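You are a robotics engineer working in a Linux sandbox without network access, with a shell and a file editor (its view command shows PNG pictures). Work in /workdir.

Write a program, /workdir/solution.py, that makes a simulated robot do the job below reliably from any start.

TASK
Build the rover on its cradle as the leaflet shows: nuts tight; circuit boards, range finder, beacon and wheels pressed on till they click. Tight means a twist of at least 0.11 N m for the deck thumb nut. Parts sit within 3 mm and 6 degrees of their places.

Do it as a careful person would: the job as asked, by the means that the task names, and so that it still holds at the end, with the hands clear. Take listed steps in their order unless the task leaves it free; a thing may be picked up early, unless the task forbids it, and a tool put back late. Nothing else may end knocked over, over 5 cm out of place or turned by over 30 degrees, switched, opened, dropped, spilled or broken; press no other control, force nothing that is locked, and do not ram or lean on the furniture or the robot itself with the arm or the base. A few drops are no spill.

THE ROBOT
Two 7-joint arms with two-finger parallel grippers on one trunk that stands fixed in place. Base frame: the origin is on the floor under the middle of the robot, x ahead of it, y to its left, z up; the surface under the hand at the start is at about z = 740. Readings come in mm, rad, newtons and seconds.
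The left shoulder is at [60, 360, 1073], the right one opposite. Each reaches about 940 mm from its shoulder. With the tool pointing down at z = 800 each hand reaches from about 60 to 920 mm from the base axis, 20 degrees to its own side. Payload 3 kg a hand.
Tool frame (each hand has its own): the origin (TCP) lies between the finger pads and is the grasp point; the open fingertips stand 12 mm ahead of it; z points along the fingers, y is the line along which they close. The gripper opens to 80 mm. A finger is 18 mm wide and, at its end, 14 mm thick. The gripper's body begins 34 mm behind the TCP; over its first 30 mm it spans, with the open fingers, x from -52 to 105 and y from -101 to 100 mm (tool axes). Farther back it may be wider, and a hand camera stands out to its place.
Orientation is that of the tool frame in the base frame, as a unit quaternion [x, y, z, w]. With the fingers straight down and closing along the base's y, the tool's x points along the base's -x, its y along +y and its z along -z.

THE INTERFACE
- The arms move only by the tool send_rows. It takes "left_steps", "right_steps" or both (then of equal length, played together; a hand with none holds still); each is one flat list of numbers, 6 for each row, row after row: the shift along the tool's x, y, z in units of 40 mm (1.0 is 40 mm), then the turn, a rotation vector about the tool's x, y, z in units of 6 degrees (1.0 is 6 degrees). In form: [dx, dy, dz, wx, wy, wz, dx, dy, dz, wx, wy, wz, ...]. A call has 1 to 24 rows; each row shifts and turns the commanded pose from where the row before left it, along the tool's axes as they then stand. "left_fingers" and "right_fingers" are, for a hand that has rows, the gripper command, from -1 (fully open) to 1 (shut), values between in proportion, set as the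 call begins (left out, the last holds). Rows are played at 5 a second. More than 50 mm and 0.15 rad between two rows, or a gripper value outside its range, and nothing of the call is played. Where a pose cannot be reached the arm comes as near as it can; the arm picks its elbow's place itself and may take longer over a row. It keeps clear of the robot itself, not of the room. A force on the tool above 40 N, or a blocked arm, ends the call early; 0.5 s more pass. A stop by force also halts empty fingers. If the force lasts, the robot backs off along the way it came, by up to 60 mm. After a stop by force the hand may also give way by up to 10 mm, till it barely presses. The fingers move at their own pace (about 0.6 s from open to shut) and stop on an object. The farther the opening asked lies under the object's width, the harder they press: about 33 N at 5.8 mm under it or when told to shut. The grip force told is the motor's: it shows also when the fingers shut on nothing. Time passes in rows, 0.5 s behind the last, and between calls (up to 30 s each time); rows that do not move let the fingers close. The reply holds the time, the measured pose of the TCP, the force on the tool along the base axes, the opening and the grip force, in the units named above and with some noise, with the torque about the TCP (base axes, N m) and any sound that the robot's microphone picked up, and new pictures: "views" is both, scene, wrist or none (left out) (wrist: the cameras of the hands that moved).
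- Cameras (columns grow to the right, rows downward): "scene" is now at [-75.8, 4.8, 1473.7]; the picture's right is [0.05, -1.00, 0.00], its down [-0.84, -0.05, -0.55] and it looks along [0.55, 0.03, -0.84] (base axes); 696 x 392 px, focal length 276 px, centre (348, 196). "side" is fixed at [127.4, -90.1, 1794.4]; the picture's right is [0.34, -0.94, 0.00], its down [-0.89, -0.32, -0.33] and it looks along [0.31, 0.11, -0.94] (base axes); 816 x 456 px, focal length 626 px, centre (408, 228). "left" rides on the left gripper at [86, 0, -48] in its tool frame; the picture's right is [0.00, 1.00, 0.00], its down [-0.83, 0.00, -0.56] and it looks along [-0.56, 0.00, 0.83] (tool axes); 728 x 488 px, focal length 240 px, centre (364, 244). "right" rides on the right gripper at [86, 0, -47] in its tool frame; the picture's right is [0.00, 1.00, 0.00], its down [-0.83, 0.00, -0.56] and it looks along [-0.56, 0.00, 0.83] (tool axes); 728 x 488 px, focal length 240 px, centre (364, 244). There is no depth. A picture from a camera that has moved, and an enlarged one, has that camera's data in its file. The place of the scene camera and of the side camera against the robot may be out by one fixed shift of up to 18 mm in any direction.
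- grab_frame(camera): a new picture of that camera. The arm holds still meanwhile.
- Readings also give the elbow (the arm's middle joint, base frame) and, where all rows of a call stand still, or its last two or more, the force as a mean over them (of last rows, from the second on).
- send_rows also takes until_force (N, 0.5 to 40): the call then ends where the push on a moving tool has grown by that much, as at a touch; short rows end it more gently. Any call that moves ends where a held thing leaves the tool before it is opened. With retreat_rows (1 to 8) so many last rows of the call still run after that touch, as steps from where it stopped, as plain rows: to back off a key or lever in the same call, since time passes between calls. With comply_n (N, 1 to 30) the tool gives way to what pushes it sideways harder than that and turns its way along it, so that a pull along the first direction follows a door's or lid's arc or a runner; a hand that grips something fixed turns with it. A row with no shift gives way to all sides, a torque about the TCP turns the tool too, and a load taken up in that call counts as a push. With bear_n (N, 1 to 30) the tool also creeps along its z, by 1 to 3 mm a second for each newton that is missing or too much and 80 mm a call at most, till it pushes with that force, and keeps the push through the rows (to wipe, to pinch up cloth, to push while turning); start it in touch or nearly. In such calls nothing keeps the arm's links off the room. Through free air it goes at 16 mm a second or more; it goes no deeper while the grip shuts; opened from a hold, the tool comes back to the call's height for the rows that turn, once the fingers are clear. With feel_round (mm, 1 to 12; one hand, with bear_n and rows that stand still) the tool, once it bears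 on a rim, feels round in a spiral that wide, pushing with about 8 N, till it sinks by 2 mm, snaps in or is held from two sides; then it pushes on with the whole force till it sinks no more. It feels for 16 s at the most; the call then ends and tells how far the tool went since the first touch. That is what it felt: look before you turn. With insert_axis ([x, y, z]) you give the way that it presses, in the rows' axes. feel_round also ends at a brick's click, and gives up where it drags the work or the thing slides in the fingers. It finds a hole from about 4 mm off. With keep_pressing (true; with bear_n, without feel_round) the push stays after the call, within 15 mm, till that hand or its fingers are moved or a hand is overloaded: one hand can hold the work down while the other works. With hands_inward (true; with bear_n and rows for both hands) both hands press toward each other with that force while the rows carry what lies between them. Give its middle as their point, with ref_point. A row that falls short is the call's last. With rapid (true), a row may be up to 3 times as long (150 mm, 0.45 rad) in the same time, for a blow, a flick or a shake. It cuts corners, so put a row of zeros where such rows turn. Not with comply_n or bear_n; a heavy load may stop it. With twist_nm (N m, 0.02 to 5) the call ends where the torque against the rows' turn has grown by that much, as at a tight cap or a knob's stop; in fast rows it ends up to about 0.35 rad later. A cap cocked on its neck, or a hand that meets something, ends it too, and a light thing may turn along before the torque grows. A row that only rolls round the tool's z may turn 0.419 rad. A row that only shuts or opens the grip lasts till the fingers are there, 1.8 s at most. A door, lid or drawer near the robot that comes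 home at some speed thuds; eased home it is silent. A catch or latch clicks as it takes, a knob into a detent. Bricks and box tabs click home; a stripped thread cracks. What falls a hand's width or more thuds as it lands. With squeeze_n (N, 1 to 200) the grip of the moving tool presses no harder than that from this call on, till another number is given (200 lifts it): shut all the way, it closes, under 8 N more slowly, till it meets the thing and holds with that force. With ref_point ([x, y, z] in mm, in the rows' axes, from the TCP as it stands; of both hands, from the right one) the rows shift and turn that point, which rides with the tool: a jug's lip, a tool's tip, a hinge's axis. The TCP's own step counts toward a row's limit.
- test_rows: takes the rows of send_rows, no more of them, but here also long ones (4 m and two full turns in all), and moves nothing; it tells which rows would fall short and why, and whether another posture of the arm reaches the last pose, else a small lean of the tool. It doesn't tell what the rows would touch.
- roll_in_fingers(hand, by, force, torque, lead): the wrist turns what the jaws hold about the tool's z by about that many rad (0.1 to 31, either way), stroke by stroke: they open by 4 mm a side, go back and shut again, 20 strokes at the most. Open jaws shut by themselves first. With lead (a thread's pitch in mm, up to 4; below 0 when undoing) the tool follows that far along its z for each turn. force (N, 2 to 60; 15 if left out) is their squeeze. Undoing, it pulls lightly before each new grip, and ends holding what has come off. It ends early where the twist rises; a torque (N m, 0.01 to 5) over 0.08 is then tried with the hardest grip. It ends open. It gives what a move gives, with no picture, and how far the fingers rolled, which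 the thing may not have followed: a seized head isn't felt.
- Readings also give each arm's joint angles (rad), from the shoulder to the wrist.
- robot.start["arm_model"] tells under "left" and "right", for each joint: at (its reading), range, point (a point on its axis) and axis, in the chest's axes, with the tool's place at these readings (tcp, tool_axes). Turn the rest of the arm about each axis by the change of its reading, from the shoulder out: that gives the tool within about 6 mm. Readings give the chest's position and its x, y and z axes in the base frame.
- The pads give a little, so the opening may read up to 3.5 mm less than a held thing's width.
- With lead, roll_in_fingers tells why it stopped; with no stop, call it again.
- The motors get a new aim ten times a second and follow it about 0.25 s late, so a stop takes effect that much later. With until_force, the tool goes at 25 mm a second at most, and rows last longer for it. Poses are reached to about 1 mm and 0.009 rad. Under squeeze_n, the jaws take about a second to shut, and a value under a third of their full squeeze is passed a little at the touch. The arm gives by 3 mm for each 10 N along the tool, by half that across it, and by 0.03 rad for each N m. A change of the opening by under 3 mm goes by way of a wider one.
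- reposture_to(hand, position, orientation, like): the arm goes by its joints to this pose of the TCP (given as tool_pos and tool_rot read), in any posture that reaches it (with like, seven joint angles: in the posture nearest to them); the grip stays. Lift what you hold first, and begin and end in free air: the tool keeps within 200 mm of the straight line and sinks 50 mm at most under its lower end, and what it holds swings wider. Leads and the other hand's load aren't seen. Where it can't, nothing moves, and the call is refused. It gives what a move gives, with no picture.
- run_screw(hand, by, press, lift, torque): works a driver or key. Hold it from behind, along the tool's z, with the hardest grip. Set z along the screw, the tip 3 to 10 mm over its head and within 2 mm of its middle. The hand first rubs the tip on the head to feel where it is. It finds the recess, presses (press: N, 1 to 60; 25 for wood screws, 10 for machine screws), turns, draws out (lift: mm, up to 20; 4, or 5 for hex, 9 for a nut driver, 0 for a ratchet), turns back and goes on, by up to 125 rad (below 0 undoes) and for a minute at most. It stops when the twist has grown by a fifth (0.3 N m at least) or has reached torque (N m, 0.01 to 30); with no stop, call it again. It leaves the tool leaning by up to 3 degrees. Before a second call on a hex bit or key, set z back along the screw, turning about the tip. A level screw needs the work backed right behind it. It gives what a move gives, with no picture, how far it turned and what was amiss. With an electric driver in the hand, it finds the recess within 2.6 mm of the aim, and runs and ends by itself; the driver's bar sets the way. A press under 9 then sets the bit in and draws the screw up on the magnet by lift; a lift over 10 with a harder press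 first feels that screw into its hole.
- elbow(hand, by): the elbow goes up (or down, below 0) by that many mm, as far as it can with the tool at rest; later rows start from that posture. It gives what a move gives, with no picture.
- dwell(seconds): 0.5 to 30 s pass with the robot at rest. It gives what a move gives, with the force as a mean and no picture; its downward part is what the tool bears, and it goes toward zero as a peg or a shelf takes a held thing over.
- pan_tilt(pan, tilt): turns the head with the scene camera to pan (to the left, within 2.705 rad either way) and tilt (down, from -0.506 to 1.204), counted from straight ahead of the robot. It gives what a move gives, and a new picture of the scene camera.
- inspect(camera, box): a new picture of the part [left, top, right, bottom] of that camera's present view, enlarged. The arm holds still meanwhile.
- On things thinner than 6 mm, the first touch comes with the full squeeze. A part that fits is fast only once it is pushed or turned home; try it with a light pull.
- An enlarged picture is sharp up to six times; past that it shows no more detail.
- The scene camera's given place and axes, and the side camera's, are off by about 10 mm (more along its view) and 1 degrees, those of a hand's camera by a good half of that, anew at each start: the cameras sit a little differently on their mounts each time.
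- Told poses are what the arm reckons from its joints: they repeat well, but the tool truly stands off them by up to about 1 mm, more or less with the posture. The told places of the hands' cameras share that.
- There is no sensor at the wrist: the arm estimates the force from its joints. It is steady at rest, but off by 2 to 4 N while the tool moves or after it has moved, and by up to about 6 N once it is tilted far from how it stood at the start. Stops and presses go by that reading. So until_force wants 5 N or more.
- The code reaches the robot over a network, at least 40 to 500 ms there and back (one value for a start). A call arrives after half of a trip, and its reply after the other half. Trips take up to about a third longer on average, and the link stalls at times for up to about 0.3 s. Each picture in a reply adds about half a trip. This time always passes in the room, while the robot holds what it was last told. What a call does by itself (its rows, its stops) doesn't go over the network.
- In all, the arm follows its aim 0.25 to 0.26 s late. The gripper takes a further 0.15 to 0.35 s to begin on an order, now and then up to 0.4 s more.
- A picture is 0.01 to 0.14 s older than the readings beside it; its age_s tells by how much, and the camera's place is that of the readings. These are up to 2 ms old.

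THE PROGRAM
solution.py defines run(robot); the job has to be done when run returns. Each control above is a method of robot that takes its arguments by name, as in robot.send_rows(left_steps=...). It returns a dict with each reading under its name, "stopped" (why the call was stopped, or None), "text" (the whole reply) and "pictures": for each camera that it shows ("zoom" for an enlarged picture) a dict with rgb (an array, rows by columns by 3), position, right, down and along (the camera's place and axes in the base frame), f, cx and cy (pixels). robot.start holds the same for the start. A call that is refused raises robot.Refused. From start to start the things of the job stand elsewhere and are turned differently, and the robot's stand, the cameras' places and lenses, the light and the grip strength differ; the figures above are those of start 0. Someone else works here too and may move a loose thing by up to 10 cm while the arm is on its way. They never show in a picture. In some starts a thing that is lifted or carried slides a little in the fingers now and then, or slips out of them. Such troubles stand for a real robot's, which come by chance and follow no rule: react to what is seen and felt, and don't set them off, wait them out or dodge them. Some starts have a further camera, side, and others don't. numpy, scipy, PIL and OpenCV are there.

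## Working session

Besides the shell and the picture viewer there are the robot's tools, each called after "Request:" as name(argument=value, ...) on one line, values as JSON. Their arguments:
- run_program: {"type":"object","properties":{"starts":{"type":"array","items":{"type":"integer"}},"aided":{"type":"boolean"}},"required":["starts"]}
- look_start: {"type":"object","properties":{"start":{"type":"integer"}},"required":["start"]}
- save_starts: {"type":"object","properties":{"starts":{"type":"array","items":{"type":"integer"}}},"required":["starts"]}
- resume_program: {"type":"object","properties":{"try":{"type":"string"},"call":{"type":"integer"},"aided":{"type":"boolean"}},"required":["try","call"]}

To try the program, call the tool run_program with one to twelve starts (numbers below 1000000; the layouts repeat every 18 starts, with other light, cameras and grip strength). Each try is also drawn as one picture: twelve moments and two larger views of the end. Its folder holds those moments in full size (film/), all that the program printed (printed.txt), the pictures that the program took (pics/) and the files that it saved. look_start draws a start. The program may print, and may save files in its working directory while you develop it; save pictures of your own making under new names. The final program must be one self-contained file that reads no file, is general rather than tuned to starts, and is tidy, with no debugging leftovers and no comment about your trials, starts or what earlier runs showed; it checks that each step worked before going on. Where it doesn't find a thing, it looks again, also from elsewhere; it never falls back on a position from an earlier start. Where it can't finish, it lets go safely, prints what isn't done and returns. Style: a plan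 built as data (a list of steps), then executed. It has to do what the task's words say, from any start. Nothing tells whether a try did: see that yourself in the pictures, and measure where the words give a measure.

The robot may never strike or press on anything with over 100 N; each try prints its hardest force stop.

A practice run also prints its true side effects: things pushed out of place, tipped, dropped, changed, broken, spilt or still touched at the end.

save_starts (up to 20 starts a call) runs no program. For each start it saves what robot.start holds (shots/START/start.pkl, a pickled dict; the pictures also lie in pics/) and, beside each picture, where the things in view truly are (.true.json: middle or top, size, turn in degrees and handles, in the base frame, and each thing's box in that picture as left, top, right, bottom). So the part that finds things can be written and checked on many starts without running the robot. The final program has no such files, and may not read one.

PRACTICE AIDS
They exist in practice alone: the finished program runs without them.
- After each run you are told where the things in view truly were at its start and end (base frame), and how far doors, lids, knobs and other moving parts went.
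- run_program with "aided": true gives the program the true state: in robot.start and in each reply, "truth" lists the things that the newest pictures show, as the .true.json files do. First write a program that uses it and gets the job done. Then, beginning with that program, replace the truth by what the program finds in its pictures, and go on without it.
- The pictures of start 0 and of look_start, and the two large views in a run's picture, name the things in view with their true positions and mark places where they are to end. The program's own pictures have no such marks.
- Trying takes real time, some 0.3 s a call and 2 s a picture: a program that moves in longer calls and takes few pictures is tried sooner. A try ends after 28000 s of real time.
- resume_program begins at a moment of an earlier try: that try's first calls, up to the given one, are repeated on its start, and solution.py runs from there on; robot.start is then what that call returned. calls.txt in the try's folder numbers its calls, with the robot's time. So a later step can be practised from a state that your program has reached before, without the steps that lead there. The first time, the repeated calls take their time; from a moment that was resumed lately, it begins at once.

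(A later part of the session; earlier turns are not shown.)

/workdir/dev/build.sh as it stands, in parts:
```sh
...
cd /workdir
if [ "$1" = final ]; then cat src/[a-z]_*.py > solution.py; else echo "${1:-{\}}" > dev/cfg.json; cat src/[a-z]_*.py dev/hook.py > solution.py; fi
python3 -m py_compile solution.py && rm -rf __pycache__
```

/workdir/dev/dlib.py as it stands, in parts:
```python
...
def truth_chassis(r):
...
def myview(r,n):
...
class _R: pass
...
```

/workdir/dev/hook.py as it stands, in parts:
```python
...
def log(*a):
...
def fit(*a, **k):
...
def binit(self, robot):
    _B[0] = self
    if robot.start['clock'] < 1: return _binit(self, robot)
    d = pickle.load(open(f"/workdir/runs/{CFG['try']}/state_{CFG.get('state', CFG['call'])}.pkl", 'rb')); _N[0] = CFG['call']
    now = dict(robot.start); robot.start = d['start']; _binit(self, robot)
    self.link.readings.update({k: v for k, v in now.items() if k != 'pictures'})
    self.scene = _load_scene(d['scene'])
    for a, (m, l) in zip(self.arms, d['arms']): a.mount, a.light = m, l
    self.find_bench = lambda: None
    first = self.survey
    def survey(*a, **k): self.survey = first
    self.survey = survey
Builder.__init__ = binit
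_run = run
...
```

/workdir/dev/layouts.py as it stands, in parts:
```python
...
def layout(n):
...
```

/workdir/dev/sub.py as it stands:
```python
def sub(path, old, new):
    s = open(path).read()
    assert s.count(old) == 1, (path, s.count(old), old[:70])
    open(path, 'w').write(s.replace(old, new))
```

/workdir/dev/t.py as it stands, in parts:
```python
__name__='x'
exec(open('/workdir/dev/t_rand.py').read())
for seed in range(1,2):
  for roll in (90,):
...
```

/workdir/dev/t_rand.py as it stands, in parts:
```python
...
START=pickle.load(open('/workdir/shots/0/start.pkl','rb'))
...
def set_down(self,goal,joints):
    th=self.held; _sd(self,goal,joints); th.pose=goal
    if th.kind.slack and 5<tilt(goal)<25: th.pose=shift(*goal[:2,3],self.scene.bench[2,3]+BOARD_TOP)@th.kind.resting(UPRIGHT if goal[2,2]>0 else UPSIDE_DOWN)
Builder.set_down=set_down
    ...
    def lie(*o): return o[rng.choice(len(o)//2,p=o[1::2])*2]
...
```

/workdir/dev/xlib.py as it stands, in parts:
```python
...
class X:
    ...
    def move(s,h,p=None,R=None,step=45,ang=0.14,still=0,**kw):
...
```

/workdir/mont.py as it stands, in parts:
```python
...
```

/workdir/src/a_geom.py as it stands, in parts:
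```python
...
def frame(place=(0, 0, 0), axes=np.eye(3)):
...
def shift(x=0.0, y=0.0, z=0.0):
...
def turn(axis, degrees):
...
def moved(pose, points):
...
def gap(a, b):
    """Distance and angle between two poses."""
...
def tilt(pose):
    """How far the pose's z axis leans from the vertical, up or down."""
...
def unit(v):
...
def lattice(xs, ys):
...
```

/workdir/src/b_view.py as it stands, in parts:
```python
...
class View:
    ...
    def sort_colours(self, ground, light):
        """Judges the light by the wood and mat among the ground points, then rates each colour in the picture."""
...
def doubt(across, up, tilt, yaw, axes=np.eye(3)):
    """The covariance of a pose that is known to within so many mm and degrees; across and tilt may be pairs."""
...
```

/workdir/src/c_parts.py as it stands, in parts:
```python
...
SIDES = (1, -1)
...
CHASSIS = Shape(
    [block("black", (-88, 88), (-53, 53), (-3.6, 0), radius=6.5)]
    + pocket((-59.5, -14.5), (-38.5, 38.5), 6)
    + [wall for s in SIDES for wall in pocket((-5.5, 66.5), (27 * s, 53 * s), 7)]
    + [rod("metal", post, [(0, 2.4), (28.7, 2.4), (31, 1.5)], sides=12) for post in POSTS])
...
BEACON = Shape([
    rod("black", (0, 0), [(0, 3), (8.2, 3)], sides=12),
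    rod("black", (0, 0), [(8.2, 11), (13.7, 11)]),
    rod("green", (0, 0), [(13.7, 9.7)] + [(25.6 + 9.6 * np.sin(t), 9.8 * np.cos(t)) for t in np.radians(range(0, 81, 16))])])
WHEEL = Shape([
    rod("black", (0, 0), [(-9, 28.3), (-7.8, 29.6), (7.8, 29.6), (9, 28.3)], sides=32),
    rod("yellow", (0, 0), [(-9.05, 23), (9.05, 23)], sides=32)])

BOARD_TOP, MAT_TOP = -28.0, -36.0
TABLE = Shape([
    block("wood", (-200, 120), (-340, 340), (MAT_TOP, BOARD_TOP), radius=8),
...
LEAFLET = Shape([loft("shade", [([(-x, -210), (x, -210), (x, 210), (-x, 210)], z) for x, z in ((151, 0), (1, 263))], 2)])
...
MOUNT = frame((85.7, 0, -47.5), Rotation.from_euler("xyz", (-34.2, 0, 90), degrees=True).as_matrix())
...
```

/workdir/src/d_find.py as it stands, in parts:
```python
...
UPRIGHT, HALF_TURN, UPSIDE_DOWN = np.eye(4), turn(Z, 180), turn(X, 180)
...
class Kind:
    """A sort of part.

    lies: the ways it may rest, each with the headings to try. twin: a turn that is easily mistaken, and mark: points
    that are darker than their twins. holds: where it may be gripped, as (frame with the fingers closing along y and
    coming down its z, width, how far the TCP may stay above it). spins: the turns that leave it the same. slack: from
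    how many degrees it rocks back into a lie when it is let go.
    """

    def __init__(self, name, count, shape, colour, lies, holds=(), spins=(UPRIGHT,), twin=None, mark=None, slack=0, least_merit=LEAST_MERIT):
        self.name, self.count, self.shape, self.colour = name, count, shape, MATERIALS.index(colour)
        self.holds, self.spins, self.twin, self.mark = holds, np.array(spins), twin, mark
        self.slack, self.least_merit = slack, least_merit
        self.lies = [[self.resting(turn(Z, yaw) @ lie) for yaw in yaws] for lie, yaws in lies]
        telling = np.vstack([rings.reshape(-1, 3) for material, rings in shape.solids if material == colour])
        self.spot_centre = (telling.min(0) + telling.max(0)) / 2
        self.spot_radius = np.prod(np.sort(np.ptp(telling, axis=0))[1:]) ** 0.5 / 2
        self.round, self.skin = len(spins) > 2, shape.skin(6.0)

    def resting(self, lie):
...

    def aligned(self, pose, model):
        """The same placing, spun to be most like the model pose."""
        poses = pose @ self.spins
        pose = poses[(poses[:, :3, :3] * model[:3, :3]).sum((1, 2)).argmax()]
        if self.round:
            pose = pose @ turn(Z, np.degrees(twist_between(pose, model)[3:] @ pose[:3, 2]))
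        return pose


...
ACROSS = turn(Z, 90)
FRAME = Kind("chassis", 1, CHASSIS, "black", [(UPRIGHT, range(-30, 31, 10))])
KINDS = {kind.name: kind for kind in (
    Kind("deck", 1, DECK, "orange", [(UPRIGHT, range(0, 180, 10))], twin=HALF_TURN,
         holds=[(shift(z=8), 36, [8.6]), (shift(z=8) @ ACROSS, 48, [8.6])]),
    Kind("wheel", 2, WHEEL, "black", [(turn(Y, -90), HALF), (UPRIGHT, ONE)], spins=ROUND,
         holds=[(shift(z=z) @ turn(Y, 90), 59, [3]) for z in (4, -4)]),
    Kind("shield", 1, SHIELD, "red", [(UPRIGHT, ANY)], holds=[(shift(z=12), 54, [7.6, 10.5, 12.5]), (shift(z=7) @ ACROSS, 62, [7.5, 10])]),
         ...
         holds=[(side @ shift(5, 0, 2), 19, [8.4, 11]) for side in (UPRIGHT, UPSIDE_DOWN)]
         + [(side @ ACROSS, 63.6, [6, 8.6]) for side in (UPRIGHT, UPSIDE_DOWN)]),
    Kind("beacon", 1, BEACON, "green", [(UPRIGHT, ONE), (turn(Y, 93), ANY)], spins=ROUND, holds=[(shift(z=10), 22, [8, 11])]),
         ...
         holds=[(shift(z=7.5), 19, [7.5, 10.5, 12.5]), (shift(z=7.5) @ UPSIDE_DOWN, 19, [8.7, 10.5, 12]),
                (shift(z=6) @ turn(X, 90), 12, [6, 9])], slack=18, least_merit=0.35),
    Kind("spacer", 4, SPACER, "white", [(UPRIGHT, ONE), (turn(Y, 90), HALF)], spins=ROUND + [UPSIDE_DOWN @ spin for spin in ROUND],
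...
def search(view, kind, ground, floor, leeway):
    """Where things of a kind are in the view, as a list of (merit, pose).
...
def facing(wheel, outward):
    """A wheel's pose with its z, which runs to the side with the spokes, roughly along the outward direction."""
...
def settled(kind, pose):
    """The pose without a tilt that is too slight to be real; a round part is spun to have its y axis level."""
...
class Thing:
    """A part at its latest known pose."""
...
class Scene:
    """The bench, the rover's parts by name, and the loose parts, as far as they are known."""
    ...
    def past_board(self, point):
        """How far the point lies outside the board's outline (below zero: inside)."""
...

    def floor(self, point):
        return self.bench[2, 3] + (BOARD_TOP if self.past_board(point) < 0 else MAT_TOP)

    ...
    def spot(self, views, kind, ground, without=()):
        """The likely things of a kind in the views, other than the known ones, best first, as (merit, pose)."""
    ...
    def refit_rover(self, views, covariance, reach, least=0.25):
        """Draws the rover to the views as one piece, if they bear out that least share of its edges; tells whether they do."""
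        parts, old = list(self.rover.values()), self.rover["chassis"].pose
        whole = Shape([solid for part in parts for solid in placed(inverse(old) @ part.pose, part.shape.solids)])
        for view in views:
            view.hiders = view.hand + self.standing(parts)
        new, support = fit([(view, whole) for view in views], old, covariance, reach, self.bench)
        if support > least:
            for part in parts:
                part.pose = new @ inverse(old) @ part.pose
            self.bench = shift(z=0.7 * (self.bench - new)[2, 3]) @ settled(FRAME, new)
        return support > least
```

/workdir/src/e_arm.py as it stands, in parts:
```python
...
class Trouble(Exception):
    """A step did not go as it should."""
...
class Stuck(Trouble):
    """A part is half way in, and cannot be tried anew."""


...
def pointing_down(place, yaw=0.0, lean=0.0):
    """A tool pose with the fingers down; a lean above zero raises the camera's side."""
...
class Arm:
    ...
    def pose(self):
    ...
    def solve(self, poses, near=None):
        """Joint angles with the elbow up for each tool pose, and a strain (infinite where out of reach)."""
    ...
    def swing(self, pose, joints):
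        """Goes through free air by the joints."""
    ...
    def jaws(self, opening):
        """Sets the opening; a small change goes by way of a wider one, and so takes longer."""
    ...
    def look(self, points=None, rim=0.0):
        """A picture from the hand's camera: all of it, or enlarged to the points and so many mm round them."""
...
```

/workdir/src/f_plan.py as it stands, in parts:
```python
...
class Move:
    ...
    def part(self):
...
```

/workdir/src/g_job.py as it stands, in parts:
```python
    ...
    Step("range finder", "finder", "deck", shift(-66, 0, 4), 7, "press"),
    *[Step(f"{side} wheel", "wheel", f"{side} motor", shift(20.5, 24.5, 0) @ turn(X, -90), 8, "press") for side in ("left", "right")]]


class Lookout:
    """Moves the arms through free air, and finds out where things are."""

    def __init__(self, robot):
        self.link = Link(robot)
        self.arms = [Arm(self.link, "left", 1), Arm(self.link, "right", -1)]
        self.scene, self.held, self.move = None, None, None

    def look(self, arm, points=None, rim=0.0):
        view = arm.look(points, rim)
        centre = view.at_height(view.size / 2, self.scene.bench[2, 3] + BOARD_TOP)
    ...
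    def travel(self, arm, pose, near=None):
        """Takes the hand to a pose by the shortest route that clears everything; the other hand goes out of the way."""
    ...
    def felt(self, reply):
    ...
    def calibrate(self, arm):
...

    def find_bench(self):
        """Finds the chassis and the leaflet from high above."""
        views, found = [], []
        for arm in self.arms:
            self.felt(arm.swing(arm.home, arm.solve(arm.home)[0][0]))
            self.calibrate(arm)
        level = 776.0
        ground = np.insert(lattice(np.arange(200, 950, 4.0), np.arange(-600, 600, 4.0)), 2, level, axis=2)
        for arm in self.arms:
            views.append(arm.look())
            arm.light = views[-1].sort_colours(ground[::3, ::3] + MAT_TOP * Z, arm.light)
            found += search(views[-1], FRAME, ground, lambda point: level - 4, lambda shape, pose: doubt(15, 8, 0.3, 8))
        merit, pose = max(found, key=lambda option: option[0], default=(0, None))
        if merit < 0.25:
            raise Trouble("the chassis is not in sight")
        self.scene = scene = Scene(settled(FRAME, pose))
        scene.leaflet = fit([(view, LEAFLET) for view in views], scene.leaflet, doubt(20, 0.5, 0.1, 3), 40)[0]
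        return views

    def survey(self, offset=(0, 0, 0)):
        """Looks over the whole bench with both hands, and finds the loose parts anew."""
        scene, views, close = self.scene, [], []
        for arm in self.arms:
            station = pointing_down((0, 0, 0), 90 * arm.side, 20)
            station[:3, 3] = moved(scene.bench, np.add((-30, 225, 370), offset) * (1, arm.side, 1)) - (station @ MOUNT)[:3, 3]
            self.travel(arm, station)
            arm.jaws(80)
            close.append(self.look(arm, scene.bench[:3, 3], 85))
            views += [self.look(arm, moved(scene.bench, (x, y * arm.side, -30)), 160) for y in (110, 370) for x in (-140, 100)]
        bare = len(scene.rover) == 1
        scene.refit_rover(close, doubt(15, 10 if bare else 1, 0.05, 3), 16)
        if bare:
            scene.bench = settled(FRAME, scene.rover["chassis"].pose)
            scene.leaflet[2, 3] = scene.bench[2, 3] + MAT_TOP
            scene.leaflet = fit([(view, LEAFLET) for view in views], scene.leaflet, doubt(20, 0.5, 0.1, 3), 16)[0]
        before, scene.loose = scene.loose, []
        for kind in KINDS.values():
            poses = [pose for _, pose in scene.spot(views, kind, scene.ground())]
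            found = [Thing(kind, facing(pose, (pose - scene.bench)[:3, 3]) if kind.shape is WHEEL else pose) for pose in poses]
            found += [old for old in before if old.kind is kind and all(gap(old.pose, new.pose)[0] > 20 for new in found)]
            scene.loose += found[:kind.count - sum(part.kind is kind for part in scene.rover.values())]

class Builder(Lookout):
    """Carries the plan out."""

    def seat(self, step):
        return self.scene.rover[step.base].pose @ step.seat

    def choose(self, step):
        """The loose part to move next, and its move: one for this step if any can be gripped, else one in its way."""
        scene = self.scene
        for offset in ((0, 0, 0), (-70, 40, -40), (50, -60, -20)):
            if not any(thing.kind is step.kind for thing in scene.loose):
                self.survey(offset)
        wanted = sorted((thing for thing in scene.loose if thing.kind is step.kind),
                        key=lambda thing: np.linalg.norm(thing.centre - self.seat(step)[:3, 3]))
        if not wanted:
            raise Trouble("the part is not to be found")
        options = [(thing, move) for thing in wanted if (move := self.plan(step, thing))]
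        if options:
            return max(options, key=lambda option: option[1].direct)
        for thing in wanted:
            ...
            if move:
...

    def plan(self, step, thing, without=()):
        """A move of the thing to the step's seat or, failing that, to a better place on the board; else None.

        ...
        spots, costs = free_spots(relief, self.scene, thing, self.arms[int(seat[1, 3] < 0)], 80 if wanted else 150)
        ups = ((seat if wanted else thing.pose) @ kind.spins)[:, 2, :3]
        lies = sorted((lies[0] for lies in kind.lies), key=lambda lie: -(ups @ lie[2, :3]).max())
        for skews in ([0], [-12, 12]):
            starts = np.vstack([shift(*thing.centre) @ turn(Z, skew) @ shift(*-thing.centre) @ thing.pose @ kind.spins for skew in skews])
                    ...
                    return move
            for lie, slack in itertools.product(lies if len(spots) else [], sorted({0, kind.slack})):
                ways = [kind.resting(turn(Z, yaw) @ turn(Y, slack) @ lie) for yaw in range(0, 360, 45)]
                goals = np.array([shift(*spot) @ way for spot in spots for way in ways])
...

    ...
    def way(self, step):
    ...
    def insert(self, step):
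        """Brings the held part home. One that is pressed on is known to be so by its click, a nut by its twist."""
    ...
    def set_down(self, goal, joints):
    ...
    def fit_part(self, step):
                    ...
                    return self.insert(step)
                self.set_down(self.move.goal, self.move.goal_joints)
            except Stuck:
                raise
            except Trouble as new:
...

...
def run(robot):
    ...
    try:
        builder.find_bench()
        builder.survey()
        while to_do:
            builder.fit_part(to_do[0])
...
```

```bash
cd /workdir; python - <<'E'
exec(open('/workdir/dev/sub.py').read())
sub('src/d_find.py','(side @ ACROSS, 63.6, [6, 8.6]) for side in (UPRIGHT, UPSIDE_DOWN)])','(side @ ACROSS, 63.6, [6, 8.6]) for side in (UPRIGHT, UPSIDE_DOWN)], slack=[turn(X, 15 * s) for s in SIDES])')
sub('src/d_find.py','slack=18,','slack=[turn(Y, 18)],')
sub('src/d_find.py','slack=0,','slack=(),')
sub('src/d_find.py','''slack: from
    how many degrees it rocks back into a lie when it is let go.''','''slack: tilts
    from which it rocks back into a lie when it is let go.''')
sub('src/g_job.py','sorted({0, kind.slack})','[UPRIGHT, *kind.slack]')
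sub('src/g_job.py','turn(Z, yaw) @ turn(Y, slack) @ lie','turn(Z, yaw) @ slack @ lie')
sub('dev/t_rand.py','''    if th.kind.slack and 5<tilt(goal)<25: th.pose=shift(*goal[:2,3],self.scene.bench[2,3]+BOARD_TOP)@th.kind.resting(UPRIGHT if goal[2,2]>0 else UPSIDE_DOWN)''','''    if th.kind.slack:
        k=np.abs(goal[2,:3]).argmax(); a=goal[:3,k]*np.sign(goal[2,k]); ax=np.cross(a,Z)
        if np.linalg.norm(ax)>.05: R=Rotation.from_rotvec(unit(ax)*np.arcsin(np.linalg.norm(ax))).as_matrix(); th.pose=shift(*goal[:2,3],self.scene.bench[2,3]+BOARD_TOP)@th.kind.resting(frame(axes=R@goal[:3,:3]))''')
E
sed -i 's/for seed in range(1,2)/for seed in range(6)/; s/(90,)/(90,180)/' dev/t.py; V=1 timeout 500 python dev/t.py
```

```text
    left motor         motor r False w63.6 grip [-0.  6.  0.] take [620.  54. 763.] t0 leave [ 690. -340.  763.] t0
    left motor         motor r False w63.6 grip [-0.   6.6 -5.5] take [ 631. -205.  764.] t50 leave [609.  79. 767.] t25
    left motor         motor r False w63.6 grip [0. 6. 0.] take [612.  82. 763.] t0 leave [ 640. -220.  763.] t0
    left motor         motor r False w63.6 grip [-0.  6. -0.] take [ 640. -220.  763.] t0 leave [610.  80. 763.] t0
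    left motor         motor r False w63.6 grip [-0.  6. -0.] take [610.  80. 763.] t0 leave [ 640. -220.  763.] t0
    left motor         motor r False w63.6 grip [-0.  6. -0.] take [ 640. -220.  763.] t0 leave [610.  80. 763.] t0
    left motor         motor r False w63.6 grip [-0.  6. -0.] take [610.  80. 763.] t0 leave [ 640. -220.  763.] t0
    left motor         motor r False w63.6 grip [-0.  6. -0.] take [ 640. -220.  763.] t0 leave [610.  80. 763.] t0
    left motor         motor r False w63.6 grip [-0.  6. -0.] take [610.  80. 763.] t0 leave [ 640. -220.  763.] t0
    left motor         motor r False w63.6 grip [ 0.  6. -0.] take [ 640. -220.  763.] t0 leave [610.  80. 763.] t0
    left motor         motor r False w63.6 grip [0. 6. 0.] take [610.  80. 763.] t0 leave [ 640. -220.  763.] t0
    left motor         motor r False w63.6 grip [-0.  6. -0.] take [ 640. -220.  763.] t0 leave [610.  80. 763.] t0
    left motor         motor r False w63.6 grip [-0.  6. -0.] take [610.  80. 763.] t0 leave [ 640. -220.  763.] t0
    left motor         motor r False w63.6 grip [-0.  6. -0.] take [ 640. -220.  763.] t0 leave [610.  80. 763.] t0
    left motor         motor r False w63.6 grip [-0.  6. -0.] take [610.  80. 763.] t0 leave [ 640. -220.  763.] t0
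    left motor         motor r False w63.6 grip [-0.  6. -0.] take [ 640. -221.  763.] t0 leave [610.  80. 763.] t0
0 90 [680. -50.] the part could not be brought to its place 16 ['!the part could not be brought to its place'] 39s
    left motor         motor r False w63.6 grip [-0. -0. -6.] take [620.  54. 765.] t0 leave [ 690. -340.  765.] t0
    left motor         motor r False w63.6 grip [-0.   6.6 -5.5] take [ 631. -205.  764.] t50 leave [609.  79. 767.] t25
    left motor         motor r False w63.6 grip [0. 6. 0.] take [612.  82. 763.] t0 leave [ 640. -220.  763.] t0
    left motor         motor r False w63.6 grip [-0.  6. -0.] take [ 640. -220.  763.] t0 leave [610.  80. 763.] t0
    left motor         motor r False w63.6 grip [-0.  6. -0.] take [610.  80. 763.] t0 leave [ 640. -220.  763.] t0
    left motor         motor r False w63.6 grip [-0.  6. -0.] take [ 640. -220.  763.] t0 leave [610.  80. 763.] t0
    left motor         motor r False w63.6 grip [-0.  6. -0.] take [610.  80. 763.] t0 leave [ 640. -220.  763.] t0
    left motor         motor r False w63.6 grip [-0.  6. -0.] take [ 640. -220.  763.] t0 leave [610.  80. 763.] t0
    left motor         motor r False w63.6 grip [-0.  6. -0.] take [610.  80. 763.] t0 leave [ 640. -220.  763.] t0
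    left motor         motor r False w63.6 grip [ 0.  6. -0.] take [ 640. -220.  763.] t0 leave [610.  80. 763.] t0
    left motor         motor r False w63.6 grip [0. 6. 0.] take [610.  80. 763.] t0 leave [ 640. -220.  763.] t0
    left motor         motor r False w63.6 grip [-0.  6. -0.] take [ 640. -220.  763.] t0 leave [610.  80. 763.] t0
    left motor         motor r False w63.6 grip [-0.  6. -0.] take [610.  80. 763.] t0 leave [ 640. -220.  763.] t0
    left motor         motor r False w63.6 grip [-0.  6. -0.] take [ 640. -220.  763.] t0 leave [610.  80. 763.] t0
    left motor         motor r False w63.6 grip [-0.  6. -0.] take [610.  80. 763.] t0 leave [ 640. -220.  763.] t0
    left motor         motor r False w63.6 grip [-0.  6. -0.] take [ 640. -221.  763.] t0 leave [610.  80. 763.] t0
0 180 [680. -50.] the part could not be brought to its place 16 ['!the part could not be brought to its place'] 40s
    left motor         motor r False w63.6 grip [0. 6. 0.] take [520.  55. 763.] t0 leave [ 600. -340.  763.] t0
    left motor         motor r False w63.6 grip [-0.   6.1 -6.1] take [ 531. -204.  765.] t45 leave [ 432. -200.  767.] t30
    left motor         motor r False w63.6 grip [0.  6.1 6.1] take [ 421. -201.  763.] t45 leave [ 511. -201.  768.] t30
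    left motor         motor r True w19.0 grip [ 5.   0.  10.4] take [ 505. -201.  769.] t0 leave [616. -10. 797.] t0
1 90 [580. -50.] ok 4 [] 6s
    left motor         motor r False w19.0 grip [  5.   -0.  -10.4] take [523.  59. 769.] t0 leave [ 605. -340.  769.] t0
    left motor         motor r False w63.6 grip [-0.   6.1 -6.1] take [ 531. -204.  765.] t45 leave [ 432. -200.  767.] t30
    left motor         motor r False w63.6 grip [0.  6.1 6.1] take [ 421. -201.  763.] t45 leave [ 511. -201.  768.] t30
    left motor         motor r True w19.0 grip [ 5.   0.  10.4] take [ 505. -201.  769.] t0 leave [616. -10. 797.] t0
1 180 [580. -50.] ok 4 [] 5s
    left motor         motor r False w63.6 grip [-0.   6.6 -5.5] take [ 631. -154.  764.] t50 leave [ 601. -231.  767.] t25
    left motor         motor r False w63.6 grip [0.  6.6 5.5] take [ 594. -224.  764.] t40 leave [ 610. -152.  768.] t35
    left motor         motor r True w19.0 grip [ 5. -0. 13.] take [ 605. -147.  772.] t0 leave [716.  40. 800.] t0
2 90 [680.   0.] ok 3 [] 7s
    left motor         motor r False w19.0 grip [  5.  -0. -13.] take [619. 110. 772.] t0 leave [ 620. -235.  772.] t0
    left motor         motor r False w19.0 grip [  5.   -0.  -10.4] take [ 636. -148.  769.] t0 leave [655. 120. 769.] t0
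    left motor         motor l False w63.6 grip [-0.   4.3 -7.4] take [650. 116. 766.] t30 leave [ 526. -280.  766.] t45
    left motor         motor r False w63.6 grip [-0.   3.6 -7.8] take [ 623. -240.  767.] t25 leave [ 610. -164.  765.] t50
    left motor         motor r False w63.6 grip [0.  6.1 6.1] take [ 610. -152.  763.] t45 leave [ 621. -241.  768.] t30
    left motor         motor r True w19.0 grip [ 5.  -0.  10.4] take [ 614. -242.  769.] t0 leave [716.  40. 797.] t0
2 180 [680.   0.] ok 6 [] 11s
    left motor         motor l False w63.6 grip [0.  7.8 3.6] take [622. 108. 765.] t25 leave [ 527. -173.  766.] t50
    left motor         motor r True w19.0 grip [ 5.  -0.  10.4] take [ 528. -165.  769.] t0 leave [715.  40. 797.] t0
3 90 [680.   0.] ok 2 [] 3s
    left motor         motor l False w63.6 grip [-0.   3.6 -7.8] take [622. 108. 767.] t25 leave [ 527. -173.  765.] t50
    left motor         motor r False w19.0 grip [  5.   -0.  -10.4] take [ 636. -148.  769.] t0 leave [645. 130. 769.] t0
    left motor         motor r False w19.0 grip [  5.   -0.  -10.4] take [645. 130. 769.] t0 leave [ 594. -124.  769.] t0
    left motor         motor r False w19.0 grip [  5.   -0.  -10.4] take [ 593. -124.  769.] t0 leave [645. 130. 769.] t0
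    left motor         motor r False w19.0 grip [  5.   -0.  -10.4] take [645. 130. 769.] t0 leave [ 594. -124.  769.] t0
    left motor         motor r False w19.0 grip [  5.   -0.  -10.4] take [ 594. -123.  769.] t0 leave [645. 130. 769.] t0
    left motor         motor r False w19.0 grip [  5.   -0.  -10.4] take [645. 130. 769.] t0 leave [ 594. -124.  769.] t0
    left motor         motor r False w19.0 grip [  5.   -0.  -10.4] take [ 593. -123.  769.] t0 leave [645. 130. 769.] t0
    left motor         motor r False w19.0 grip [  5.   -0.  -10.4] take [645. 130. 769.] t0 leave [ 594. -124.  769.] t0
    left motor         motor r False w19.0 grip [  5.   -0.  -10.4] take [ 594. -123.  769.] t0 leave [645. 130. 769.] t0
    left motor         motor r False w19.0 grip [  5.   -0.  -10.4] take [645. 131. 769.] t0 leave [ 594. -124.  769.] t0
    left motor         motor r False w19.0 grip [  5.   -0.  -10.4] take [ 594. -123.  769.] t0 leave [645. 130. 769.] t0
    left motor         motor r False w19.0 grip [  5.   -0.  -10.4] take [644. 130. 769.] t0 leave [ 594. -124.  769.] t0
    left motor         motor r False w19.0 grip [  5.   -0.  -10.4] take [ 593. -123.  769.] t0 leave [645. 130. 769.] t0
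    left motor         motor r False w19.0 grip [  5.   -0.  -10.4] take [644. 130. 769.] t0 leave [ 594. -124.  769.] t0
    left motor         motor r False w19.0 grip [  5.   -0.  -10.4] take [ 594. -124.  769.] t0 leave [645. 130. 769.] t0
3 180 [680.   0.] the part could not be brought to its place 16 ['!the part could not be brought to its place'] 49s
    left motor         motor r False w63.6 grip [ 0.   8.6 -0. ] take [570. -45. 766.] t0 leave [ 480. -440.  766.] t0
    left motor         motor r False w19.0 grip [  5.   -0.  -10.4] take [ 586. -297.  769.] t0 leave [594. -16. 769.] t0
    left motor         motor r False w19.0 grip [  5.   -0.  -10.4] take [593. -16. 769.] t0 leave [ 574. -286.  769.] t0
    left motor         motor r False w63.6 grip [-0.   3.9 -4.6] take [ 573. -293.  763.] t40 leave [ 479. -271.  765.] t35
    left motor         motor r False w63.6 grip [ 0.  6. -0.] take [ 482. -268.  763.] t0 leave [ 570. -290.  763.] t0
    left motor         motor r False w63.6 grip [-0.  6.  0.] take [ 570. -290.  763.] t0 leave [590. -20. 763.] t0
    left motor         motor r False w63.6 grip [0.  7.8 3.6] take [592. -18. 765.] t25 leave [ 477. -267.  766.] t50
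    left motor         motor r True w19.0 grip [ 5.  -0.  10.4] take [ 486. -269.  769.] t0 leave [ 665. -110.  797.] t0
4 90 [ 630. -150.] ok 8 [] 19s
    left motor         motor r False w19.0 grip [  5.   -0.  -10.4] take [565. -47. 769.] t0 leave [ 476. -436.  769.] t0
    left motor         motor r False w19.0 grip [  5.   -0.  -10.4] take [ 586. -297.  769.] t0 leave [564. -26. 769.] t0
    left motor         motor r False w19.0 grip [  5.   -0.  -10.4] take [563. -26. 769.] t0 leave [ 574. -286.  769.] t0
    left motor         motor r False w63.6 grip [-0.   3.9 -4.6] take [ 573. -293.  763.] t40 leave [ 479. -271.  765.] t35
    left motor         motor r False w63.6 grip [ 0.  6. -0.] take [ 482. -268.  763.] t0 leave [ 570. -290.  763.] t0
    left motor         motor r False w63.6 grip [-0.  6.  0.] take [ 570. -290.  763.] t0 leave [560. -30. 763.] t0
    left motor         motor r False w63.6 grip [-0.  6. -0.] take [559. -30. 763.] t0 leave [ 570. -290.  763.] t0
    left motor         motor r False w63.6 grip [-0.  6. -0.] take [ 570. -290.  763.] t0 leave [560. -30. 763.] t0
    left motor         motor r False w63.6 grip [-0.  6. -0.] take [560. -30. 763.] t0 leave [ 570. -290.  763.] t0
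    left motor         motor r False w63.6 grip [-0.  6. -0.] take [ 570. -290.  763.] t0 leave [560. -30. 763.] t0
    left motor         motor r False w63.6 grip [0. 6. 0.] take [560. -30. 763.] t0 leave [ 570. -290.  763.] t0
    left motor         motor r False w63.6 grip [-0.  6.  0.] take [ 570. -290.  763.] t0 leave [560. -30. 763.] t0
    left motor         motor r False w63.6 grip [0. 6. 0.] take [560. -30. 763.] t0 leave [ 570. -290.  763.] t0
    left motor         motor r False w63.6 grip [-0.  6.  0.] take [ 570. -290.  763.] t0 leave [560. -30. 763.] t0
    left motor         motor r False w63.6 grip [-0.  6. -0.] take [560. -30. 763.] t0 leave [ 570. -290.  763.] t0
    left motor         motor r False w63.6 grip [-0.  6.  0.] take [ 570. -290.  763.] t0 leave [560. -30. 763.] t0
4 180 [ 630. -150.] the part could not be brought to its place 16 ['!the part could not be brought to its place'] 45s
    left motor         motor r False w63.6 grip [0.  6.6 5.5] take [565. -43. 764.] t40 leave [ 491. -441.  768.] t35
    left motor         motor r True w19.0 grip [ 5.  -0.  10.4] take [ 485. -441.  769.] t0 leave [ 666. -110.  797.] t0
5 90 [ 630. -150.] ok 2 [] 3s
    left motor         motor r False w63.6 grip [-0.   6.1 -6.1] take [564. -43. 765.] t45 leave [ 490. -442.  767.] t30
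    left motor         motor r False w19.0 grip [  5.   -0.  -10.4] take [ 587. -298.  769.] t0 leave [574. -26. 769.] t0
    left motor         motor r False w19.0 grip [  5.   -0.  -10.4] take [574. -26. 769.] t0 leave [ 574. -276.  769.] t0
    left motor         motor r False w63.6 grip [-0.   3.6 -7.8] take [ 572. -283.  767.] t25 leave [567. -27. 765.] t50
    left motor         motor r False w63.6 grip [-0.  6. -0.] take [572. -32. 763.] t0 leave [ 570. -280.  763.] t0
    left motor         motor r False w63.6 grip [0.  7.8 3.6] take [ 573. -283.  765.] t25 leave [567. -27. 766.] t50
    left motor         motor r True w19.0 grip [ 5.   0.  10.4] take [575. -28. 769.] t0 leave [ 665. -110.  797.] t0
5 180 [ 630. -150.] ok 7 [] 10s
```

```bash
cd /workdir; python - <<'E'
exec(open('/workdir/dev/sub.py').read())
sub('src/d_find.py','''    def aligned(self, pose, model):''','''    def same_way_up(self, pose, model):
        """From -1 to 1: how nearly the two placings have the same side up."""
        return ((model @ self.spins)[:, 2, :3] @ pose[2, :3]).max().round(1)

    def aligned(self, pose, model):''')
sub('src/g_job.py','''        ups = ((seat if wanted else thing.pose) @ kind.spins)[:, 2, :3]
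        lies = sorted((lies[0] for lies in kind.lies), key=lambda lie: -(ups @ lie[2, :3]).max())
''','''        lies = sorted((lies[0] for lies in kind.lies), key=lambda lie: -kind.same_way_up(lie, seat if wanted else thing.pose))
''')
sub('src/g_job.py','''key=lambda option: option[1].direct)''','''key=lambda option: (option[1].direct, step.kind.same_way_up(option[1].goal, seat)))''')
sub('src/g_job.py','''        scene = self.scene
        for offset in ((0, 0, 0), (-70, 40, -40), (50, -60, -20)):''','''        scene, seat = self.scene, self.seat(step)
        for offset in ((0, 0, 0), (-70, 40, -40), (50, -60, -20)):''')
sub('src/g_job.py','''np.linalg.norm(thing.centre - self.seat(step)[:3, 3]))''','''np.linalg.norm(thing.centre - seat[:3, 3]))''')
sub('src/g_job.py','''                self.set_down(self.move.goal, self.move.goal_joints)
            except Stuck''','''                self.set_down(self.move.goal, self.move.goal_joints)
                self.move.arm.shunned.append(self.move.start @ self.move.grip)
            except Stuck''')
E
timeout 550 python dev/t.py
```

```text
0 90 [680. -50.] ok 3 [] 4s
0 180 [680. -50.] ok 3 [] 6s
1 90 [580. -50.] ok 3 [] 4s
1 180 [580. -50.] ok 3 [] 4s
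2 90 [680.   0.] ok 3 [] 7s
2 180 [680.   0.] ok 3 [] 6s
3 90 [680.   0.] ok 2 [] 3s
3 180 [680.   0.] ok 3 [] 5s
4 90 [ 630. -150.] ok 4 [] 8s
4 180 [ 630. -150.] ok 12 [] 42s
5 90 [ 630. -150.] ok 2 [] 3s
5 180 [ 630. -150.] ok 3 [] 4s
```

```bash
cd /workdir; cat > dev/t2.py <<'E'
exec(open('/workdir/dev/dlib.py').read())
import re
rng=np.random.default_rng(0); res={'fit':[], 'best':[]}; T={'fit':0,'best':0}
for r in sorted(glob.glob('/workdir/runs/01[89]_*')):
    L=open(r+'/log.txt').read(); m=re.search(r'rover v\[(\d+), (\d+)\] s=([\d.]+)( NO)? d=(\[.*?\])',L)
    name=r.split('/')[-1]; vs=[myview(name,int(m[k])) for k in (1,2)]; C=truth_chassis(r); p0=vs[0].scene.rover['chassis'].pose
    out=[]
    for k in range(4):
        p=p0 if k==0 else shift(*rng.normal(0,4,3))@p0
        for nm,f in (('fit',fit),('best',best_fit)):
            t=time.process_time()
            for v in vs: v.hiders=v.hand
            q,s=f([(v,CHASSIS) for v in vs],p,doubt(15,10,.05,3),16,p); T[nm]+=time.process_time()-t
            e=np.linalg.norm((q-C)[:3,3]); res[nm].append(e<5); out.append(f'{nm[0]} {s:.2f}/{e:.1f}')
    print(name,(p0-C)[:3,3].round(0),*out,flush=True)
print({k:np.mean(v) for k,v in res.items()},T)
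E
timeout 570 python dev/t2.py
```

```text
018_start121 [ 1. -2. -6.] f 0.54/1.0 b 0.54/1.0 f 0.55/1.0 b 0.55/1.0 f 0.55/1.0 b 0.55/1.0 f 0.54/1.0 b 0.54/1.0
018_start122 [  6.   7. -12.] f 0.49/1.2 b 0.49/1.2 f 0.49/1.2 b 0.49/1.2 f 0.22/16.2 b 0.48/1.2 f 0.49/1.2 b 0.49/1.2
018_start123 [  4.  -4. -10.] f 0.49/1.2 b 0.49/1.2 f 0.49/1.2 b 0.49/1.2 f 0.49/1.2 b 0.49/1.2 f 0.49/1.2 b 0.49/1.2
018_start124 [ 1.  1. -5.] f 0.58/0.3 b 0.58/0.3 f 0.58/0.3 b 0.58/0.3 f 0.58/0.3 b 0.58/0.3 f 0.58/0.3 b 0.58/0.3
018_start126 [ 1.  2. -4.] f 0.56/1.1 b 0.56/1.1 f 0.56/1.1 b 0.56/1.1 f 0.56/1.1 b 0.56/1.1 f 0.55/1.1 b 0.56/1.1
018_start129 [  9. -10. -11.] f 0.45/2.0 b 0.45/2.0 f 0.46/2.0 b 0.47/1.8 f 0.45/2.0 b 0.45/2.0 f 0.46/2.0 b 0.46/2.0
018_start130 [ 3.  4. -9.] f 0.51/0.8 b 0.51/0.8 f 0.51/0.8 b 0.52/0.8 f 0.51/0.8 b 0.51/0.8 f 0.52/0.8 b 0.52/0.8
018_start131 [ 2.  2. -7.] f 0.51/1.2 b 0.51/1.2 f 0.51/1.2 b 0.51/1.2 f 0.51/1.2 b 0.51/1.2 f 0.52/1.2 b 0.52/1.2
018_start132 [ 3. -5. -7.] f 0.52/0.5 b 0.52/0.5 f 0.52/0.5 b 0.52/0.5 f 0.52/0.5 b 0.52/0.5 f 0.52/0.5 b 0.52/0.5
018_start133 [ 6. -7. -9.] f 0.50/1.0 b 0.50/1.0 f 0.49/1.0 b 0.49/1.0 f 0.50/1.0 b 0.50/1.0 f 0.50/1.0 b 0.50/1.0
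018_start134 [ 3. -5. -4.] f 0.51/1.5 b 0.51/1.5 f 0.51/1.5 b 0.51/1.5 f 0.52/1.5 b 0.52/1.5 f 0.51/1.5 b 0.51/1.5
018_start135 [  3.   5. -10.] f 0.46/2.2 b 0.46/2.2 f 0.47/2.2 b 0.47/2.2 f 0.47/2.2 b 0.47/2.2 f 0.47/2.2 b 0.47/2.2
019_start144 [ 2.  1. -5.] f 0.49/1.7 b 0.49/1.7 f 0.48/1.7 b 0.49/1.7 f 0.49/1.7 b 0.49/1.7 f 0.49/1.7 b 0.49/1.7
019_start145 [  7.   9. -14.] f 0.23/15.8 b 0.45/2.2 f 0.23/15.7 b 0.45/2.2 f 0.23/15.8 b 0.45/2.2 f 0.23/15.8 b 0.45/2.2
019_start146 [ 6.  6. -5.] f 0.50/1.9 b 0.50/1.9 f 0.49/1.9 b 0.49/1.9 f 0.50/1.9 b 0.50/1.9 f 0.49/1.9 b 0.49/1.9
019_start147 [ 3. -6. -8.] f 0.46/2.6 b 0.46/2.6 f 0.47/2.6 b 0.47/2.6 f 0.47/2.6 b 0.47/2.6 f 0.47/2.6 b 0.47/2.6
019_start151 [ 3.  5. -7.] f 0.57/1.1 b 0.57/1.1 f 0.56/1.1 b 0.56/1.1 f 0.57/1.1 b 0.57/1.1 f 0.56/1.1 b 0.56/1.1
019_start152 [ 2.  2. -5.] f 0.54/0.8 b 0.54/0.8 f 0.53/0.8 b 0.53/0.8 f 0.53/0.8 b 0.54/0.8 f 0.54/0.8 b 0.54/0.8
019_start154 [ 4.  4. -5.] f 0.58/0.2 b 0.58/0.2 f 0.58/0.2 b 0.58/0.2 f 0.57/0.2 b 0.57/0.2 f 0.58/0.2 b 0.58/0.2
019_start155 [-1.  1. -6.] f 0.47/1.3 b 0.47/1.3 f 0.47/1.3 b 0.47/1.3 f 0.47/1.3 b 0.47/1.3 f 0.47/1.3 b 0.47/1.3
019_start156 [ 2.  2. -5.] f 0.44/2.7 b 0.45/2.9 f 0.45/2.9 b 0.45/2.9 f 0.45/2.7 b 0.45/2.9 f 0.45/2.9 b 0.45/2.9
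019_start159 [ 1.  1. -3.] f 0.53/1.9 b 0.53/1.9 f 0.53/1.9 b 0.53/1.9 f 0.53/1.9 b 0.53/1.9 f 0.53/1.9 b 0.53/1.9
019_start160 [ 1. -2. -3.] f 0.50/2.1 b 0.50/2.1 f 0.50/2.1 b 0.50/2.1 f 0.50/2.1 b 0.50/2.1 f 0.50/2.1 b 0.50/2.1
019_start161 [ 4.  5. -8.] f 0.54/1.0 b 0.54/1.0 f 0.55/1.0 b 0.55/1.0 f 0.22/16.4 b 0.54/1.0 f 0.55/1.0 b 0.55/1.0
{'fit': np.float64(0.9375), 'best': np.float64(1.0)} {'fit': 13.11915854599997, 'best': 91.208068774}
```

```bash
cd /workdir; python - <<'E'
exec(open('/workdir/dev/sub.py').read())
sub('src/d_find.py','''        new, support = fit([(view, whole) for view in views], old, covariance, reach, self.bench)''','''        new, support = (best_fit if reach > 5 else fit)([(view, whole) for view in views], old, covariance, reach, self.bench)''')
s=open('src/g_job.py').read()
a=s.index('    def find_bench(self):'); b=s.index('class Builder')
new='''    def find_bench(self):
        """Finds the chassis and the leaflet from high above, and then the loose parts."""
        for arm in self.arms:
            self.felt(arm.swing(arm.home, arm.solve(arm.home)[0][0]))
            self.calibrate(arm)
        ground = np.insert(lattice(np.arange(200, 950, 4.0), np.arange(-600, 600, 4.0)), 2, TABLE_HEIGHT, axis=2)
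        for offset in VIEW_OFFSETS:
            views, found = [], []
            for arm in self.arms:
                station = shift(*np.multiply(offset, (1, arm.side, 1))) @ arm.home
                if gap(arm.pose, station)[0] > 10:
                    self.felt(arm.swing(station, arm.solve(station)[0][0]))
                views.append(arm.look())
                arm.light = views[-1].sort_colours(ground[::3, ::3], arm.light)
                found += search(views[-1], FRAME, ground - MAT_TOP * Z, lambda point: TABLE_HEIGHT + CRADLE_HEIGHT,
                                lambda shape, pose: doubt(15, 8, 0.3, 8))
            merit, pose = max(found, key=lambda option: option[0], default=(0, None))
            if merit > 0.25:
                self.scene = scene = Scene(settled(FRAME, pose))
                scene.leaflet = fit([(view, LEAFLET) for view in views], scene.leaflet, doubt(20, 0.5, 0.1, 3), 40)[0]
                if self.survey(offset):
                    return
        raise Trouble("the chassis is not to be found")

    def survey(self, offset=(0, 0, 0)):
        """Looks over the whole bench with both hands and finds the loose parts anew; tells whether the rover was made out."""
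        scene, views, close = self.scene, [], []
        for arm in self.arms:
            station = pointing_down((0, 0, 0), 90 * arm.side, 20)
            station[:3, 3] = moved(scene.bench, np.add((-30, 225, 370), offset) * (1, arm.side, 1)) - (station @ MOUNT)[:3, 3]
            self.travel(arm, station)
            arm.jaws(80)
            close.append(self.look(arm, scene.bench[:3, 3], 85))
            views += [self.look(arm, moved(scene.bench, (x, y * arm.side, -30)), 160) for y in (110, 370) for x in (-140, 100)]
        bare = len(scene.rover) == 1
        seen = scene.refit_rover(close, doubt(15, 10 if bare else 1, 0.05, 3), 16)
        if bare:
            scene.bench = settled(FRAME, scene.rover["chassis"].pose)
            scene.leaflet[2, 3] = scene.bench[2, 3] + MAT_TOP
            scene.leaflet = fit([(view, LEAFLET) for view in views], scene.leaflet, doubt(20, 0.5, 0.1, 3), 16)[0]
        before, scene.loose = scene.loose, []
        for kind in KINDS.values():
            poses = [pose for _, pose in scene.spot(views, kind, scene.ground())]
            found = [Thing(kind, facing(pose, (pose - scene.bench)[:3, 3]) if kind.shape is WHEEL else pose) for pose in poses]
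            found += [old for old in before if old.kind is kind and all(gap(old.pose, new.pose)[0] > 20 for new in found)]
            scene.loose += found[:kind.count - sum(part.kind is kind for part in scene.rover.values())]
        return seen


'''
s=s[:a]+new+s[b:]
open('src/g_job.py','w').write(s)
sub('src/g_job.py','''

class Lookout:''','''VIEW_OFFSETS = [(0, 0, 0), (-70, 40, -40), (50, -60, -20), (-50, -80, -40), (40, 50, -50)]


class Lookout:''')
sub('src/g_job.py','''for side in ("left", "right")]]
VIEW''','''for side in ("left", "right")]]
VIEW''') if False else None
sub('src/c_parts.py','''BOARD_TOP, MAT_TOP = -28.0, -36.0
''','''TABLE_HEIGHT, CRADLE_HEIGHT = 740.0, 32.0
BOARD_TOP, MAT_TOP = -28.0, -36.0
''')
sub('src/g_job.py','''        for offset in ((0, 0, 0), (-70, 40, -40), (50, -60, -20)):''','''        for offset in VIEW_OFFSETS:''')
sub('src/g_job.py','''            raise Trouble("the part is not to be found")
''','''            raise Stuck("the part is not to be found")
        for thing in filter(scene.teetering, scene.loose):
            move = self.plan(step, thing)
            if move:
                return thing, move
''')
sub('src/g_job.py','''        """The loose part to move next, and its move: one for this step if any can be gripped, else one in its way."""''','''        """The loose part to move next, and its move: one that may fall, else one for this step, else one in its way."""''')
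sub('src/e_arm.py','''    """A part is half way in, and cannot be tried anew."""''','''    """Trying anew cannot help."""''')
sub('src/d_find.py','''    def floor(self, point):''','''    def teetering(self, thing):
        """Whether the thing stands on a thin pin at the very edge of the board."""
        return thing.shape is BEACON and thing.pose[2, 2] > 0.9 and abs(self.past_board(thing.pose[:3, 3])) < 8

    def floor(self, point):''')
sub('src/g_job.py','''        builder.find_bench()
        builder.survey()
''','''        builder.find_bench()
''')
sub('dev/hook.py','''    first = self.survey
    def survey(*a, **k): self.survey = first
    self.survey = survey
''','')
E
grep -n -B4 -A4 "VIEW_OFFSETS =" src/g_job.py
cat > dev/t2.py <<'E'
__name__='x'
exec(open('/workdir/dev/t_rand.py').read())
rb=_R(); rb.start=START; B=Builder(rb)
for off in VIEW_OFFSETS:
    print(off,[a.solve(shift(*np.multiply(off,(1,a.side,1)))@a.home)[1].round(2) for a in B.arms],end=' ')
    out=[]
    for x in (480,580,680):
      for y in (0,-150):
        for a in B.arms:
            st=pointing_down((0,0,0),90*a.side,20); st[:3,3]=moved(shift(x,y,776),np.add((-30,225,370),off)*(1,a.side,1))-(st@MOUNT)[:3,3]
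            out.append(a.solve(st)[1][0])
    print(np.round(out,1))
E
python dev/t2.py
```

```text
28-    Step("shield", "shield", "controller", shift(-4, 0, 11.7), 6, "press"),
29-    Step("beacon", "beacon", "deck", shift(66, 0, 4), 7, "press"),
30-    Step("range finder", "finder", "deck", shift(-66, 0, 4), 7, "press"),
31-    *[Step(f"{side} wheel", "wheel", f"{side} motor", shift(20.5, 24.5, 0) @ turn(X, -90), 8, "press") for side in ("left", "right")]]
32:VIEW_OFFSETS = [(0, 0, 0), (-70, 40, -40), (50, -60, -20), (-50, -80, -40), (40, 50, -50)]
33-
34-
35-class Lookout:
36-    """Moves the arms through free air, and finds out where things are."""
(0, 0, 0) [array([0.]), array([0.])] [0.1 0.1 0.4 0.  0.1 0.1 0.3 0.  0.1 0.1 0.3 0. ]
(-70, 40, -40) [array([0.]), array([0.])] [0.4 0.4 0.6 0.  0.1 0.1 0.2 0.  0.1 0.1 0.1 0. ]
(50, -60, -20) [array([0.]), array([0.])] [0.1 0.1 0.5 0.  0.1 0.1 0.4 0.  0.1 0.1 0.4 0. ]
(-50, -80, -40) [array([0.]), array([0.])] [0.3 0.3 0.9 0.2 0.1 0.1 0.6 0.1 0.1 0.1 0.5 0. ]
(40, 50, -50) [array([0.]), array([0.])] [0.1 0.1 0.1 0.  0.1 0.1 0.1 0.  0.  0.  0.1 0. ]
```

```bash
cd /workdir; cat > dev/t2.py <<'E'
exec(open('/workdir/dev/dlib.py').read())
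import re
n=0
for f in sorted(glob.glob('/workdir/runs/01[4-9]_*/log.txt')):
    L=open(f).read(); r=f.split('/')[-2]; s=int(r.split('start')[-1])
    if '=== beacon' not in L: continue
    part=L.split('=== beacon')[1].split('===')[0]
    m=re.findall(r'spot beacon v\S+ \| ([\d.]+) \[(.*?)\] \[(.*?)\]',part)
    t=[np.array(x['centre']) for x in layout(s%18) if 'beacon' in x['name']][0]; n+=1
    if not m: print(r,'none'); continue
    p=np.array(m[0][1].split(),float); e=np.array(m[0][2].split(),float)
    d=np.linalg.norm((p-t)[:2]); tl=tilt(frame(axes=Rotation.from_euler('xyz',e,degrees=True).as_matrix()))
    if d>6 or tl>8: print(r,s%18,round(d),round(tl))
print(n)
E
python dev/t2.py; grep -c thud runs/01[4-9]_*/log.txt | grep -v ":0"
```

```text
019_start146 none
019_start160 16 8 0
30
runs/019_start146/log.txt:2
runs/019_start147/log.txt:1
```

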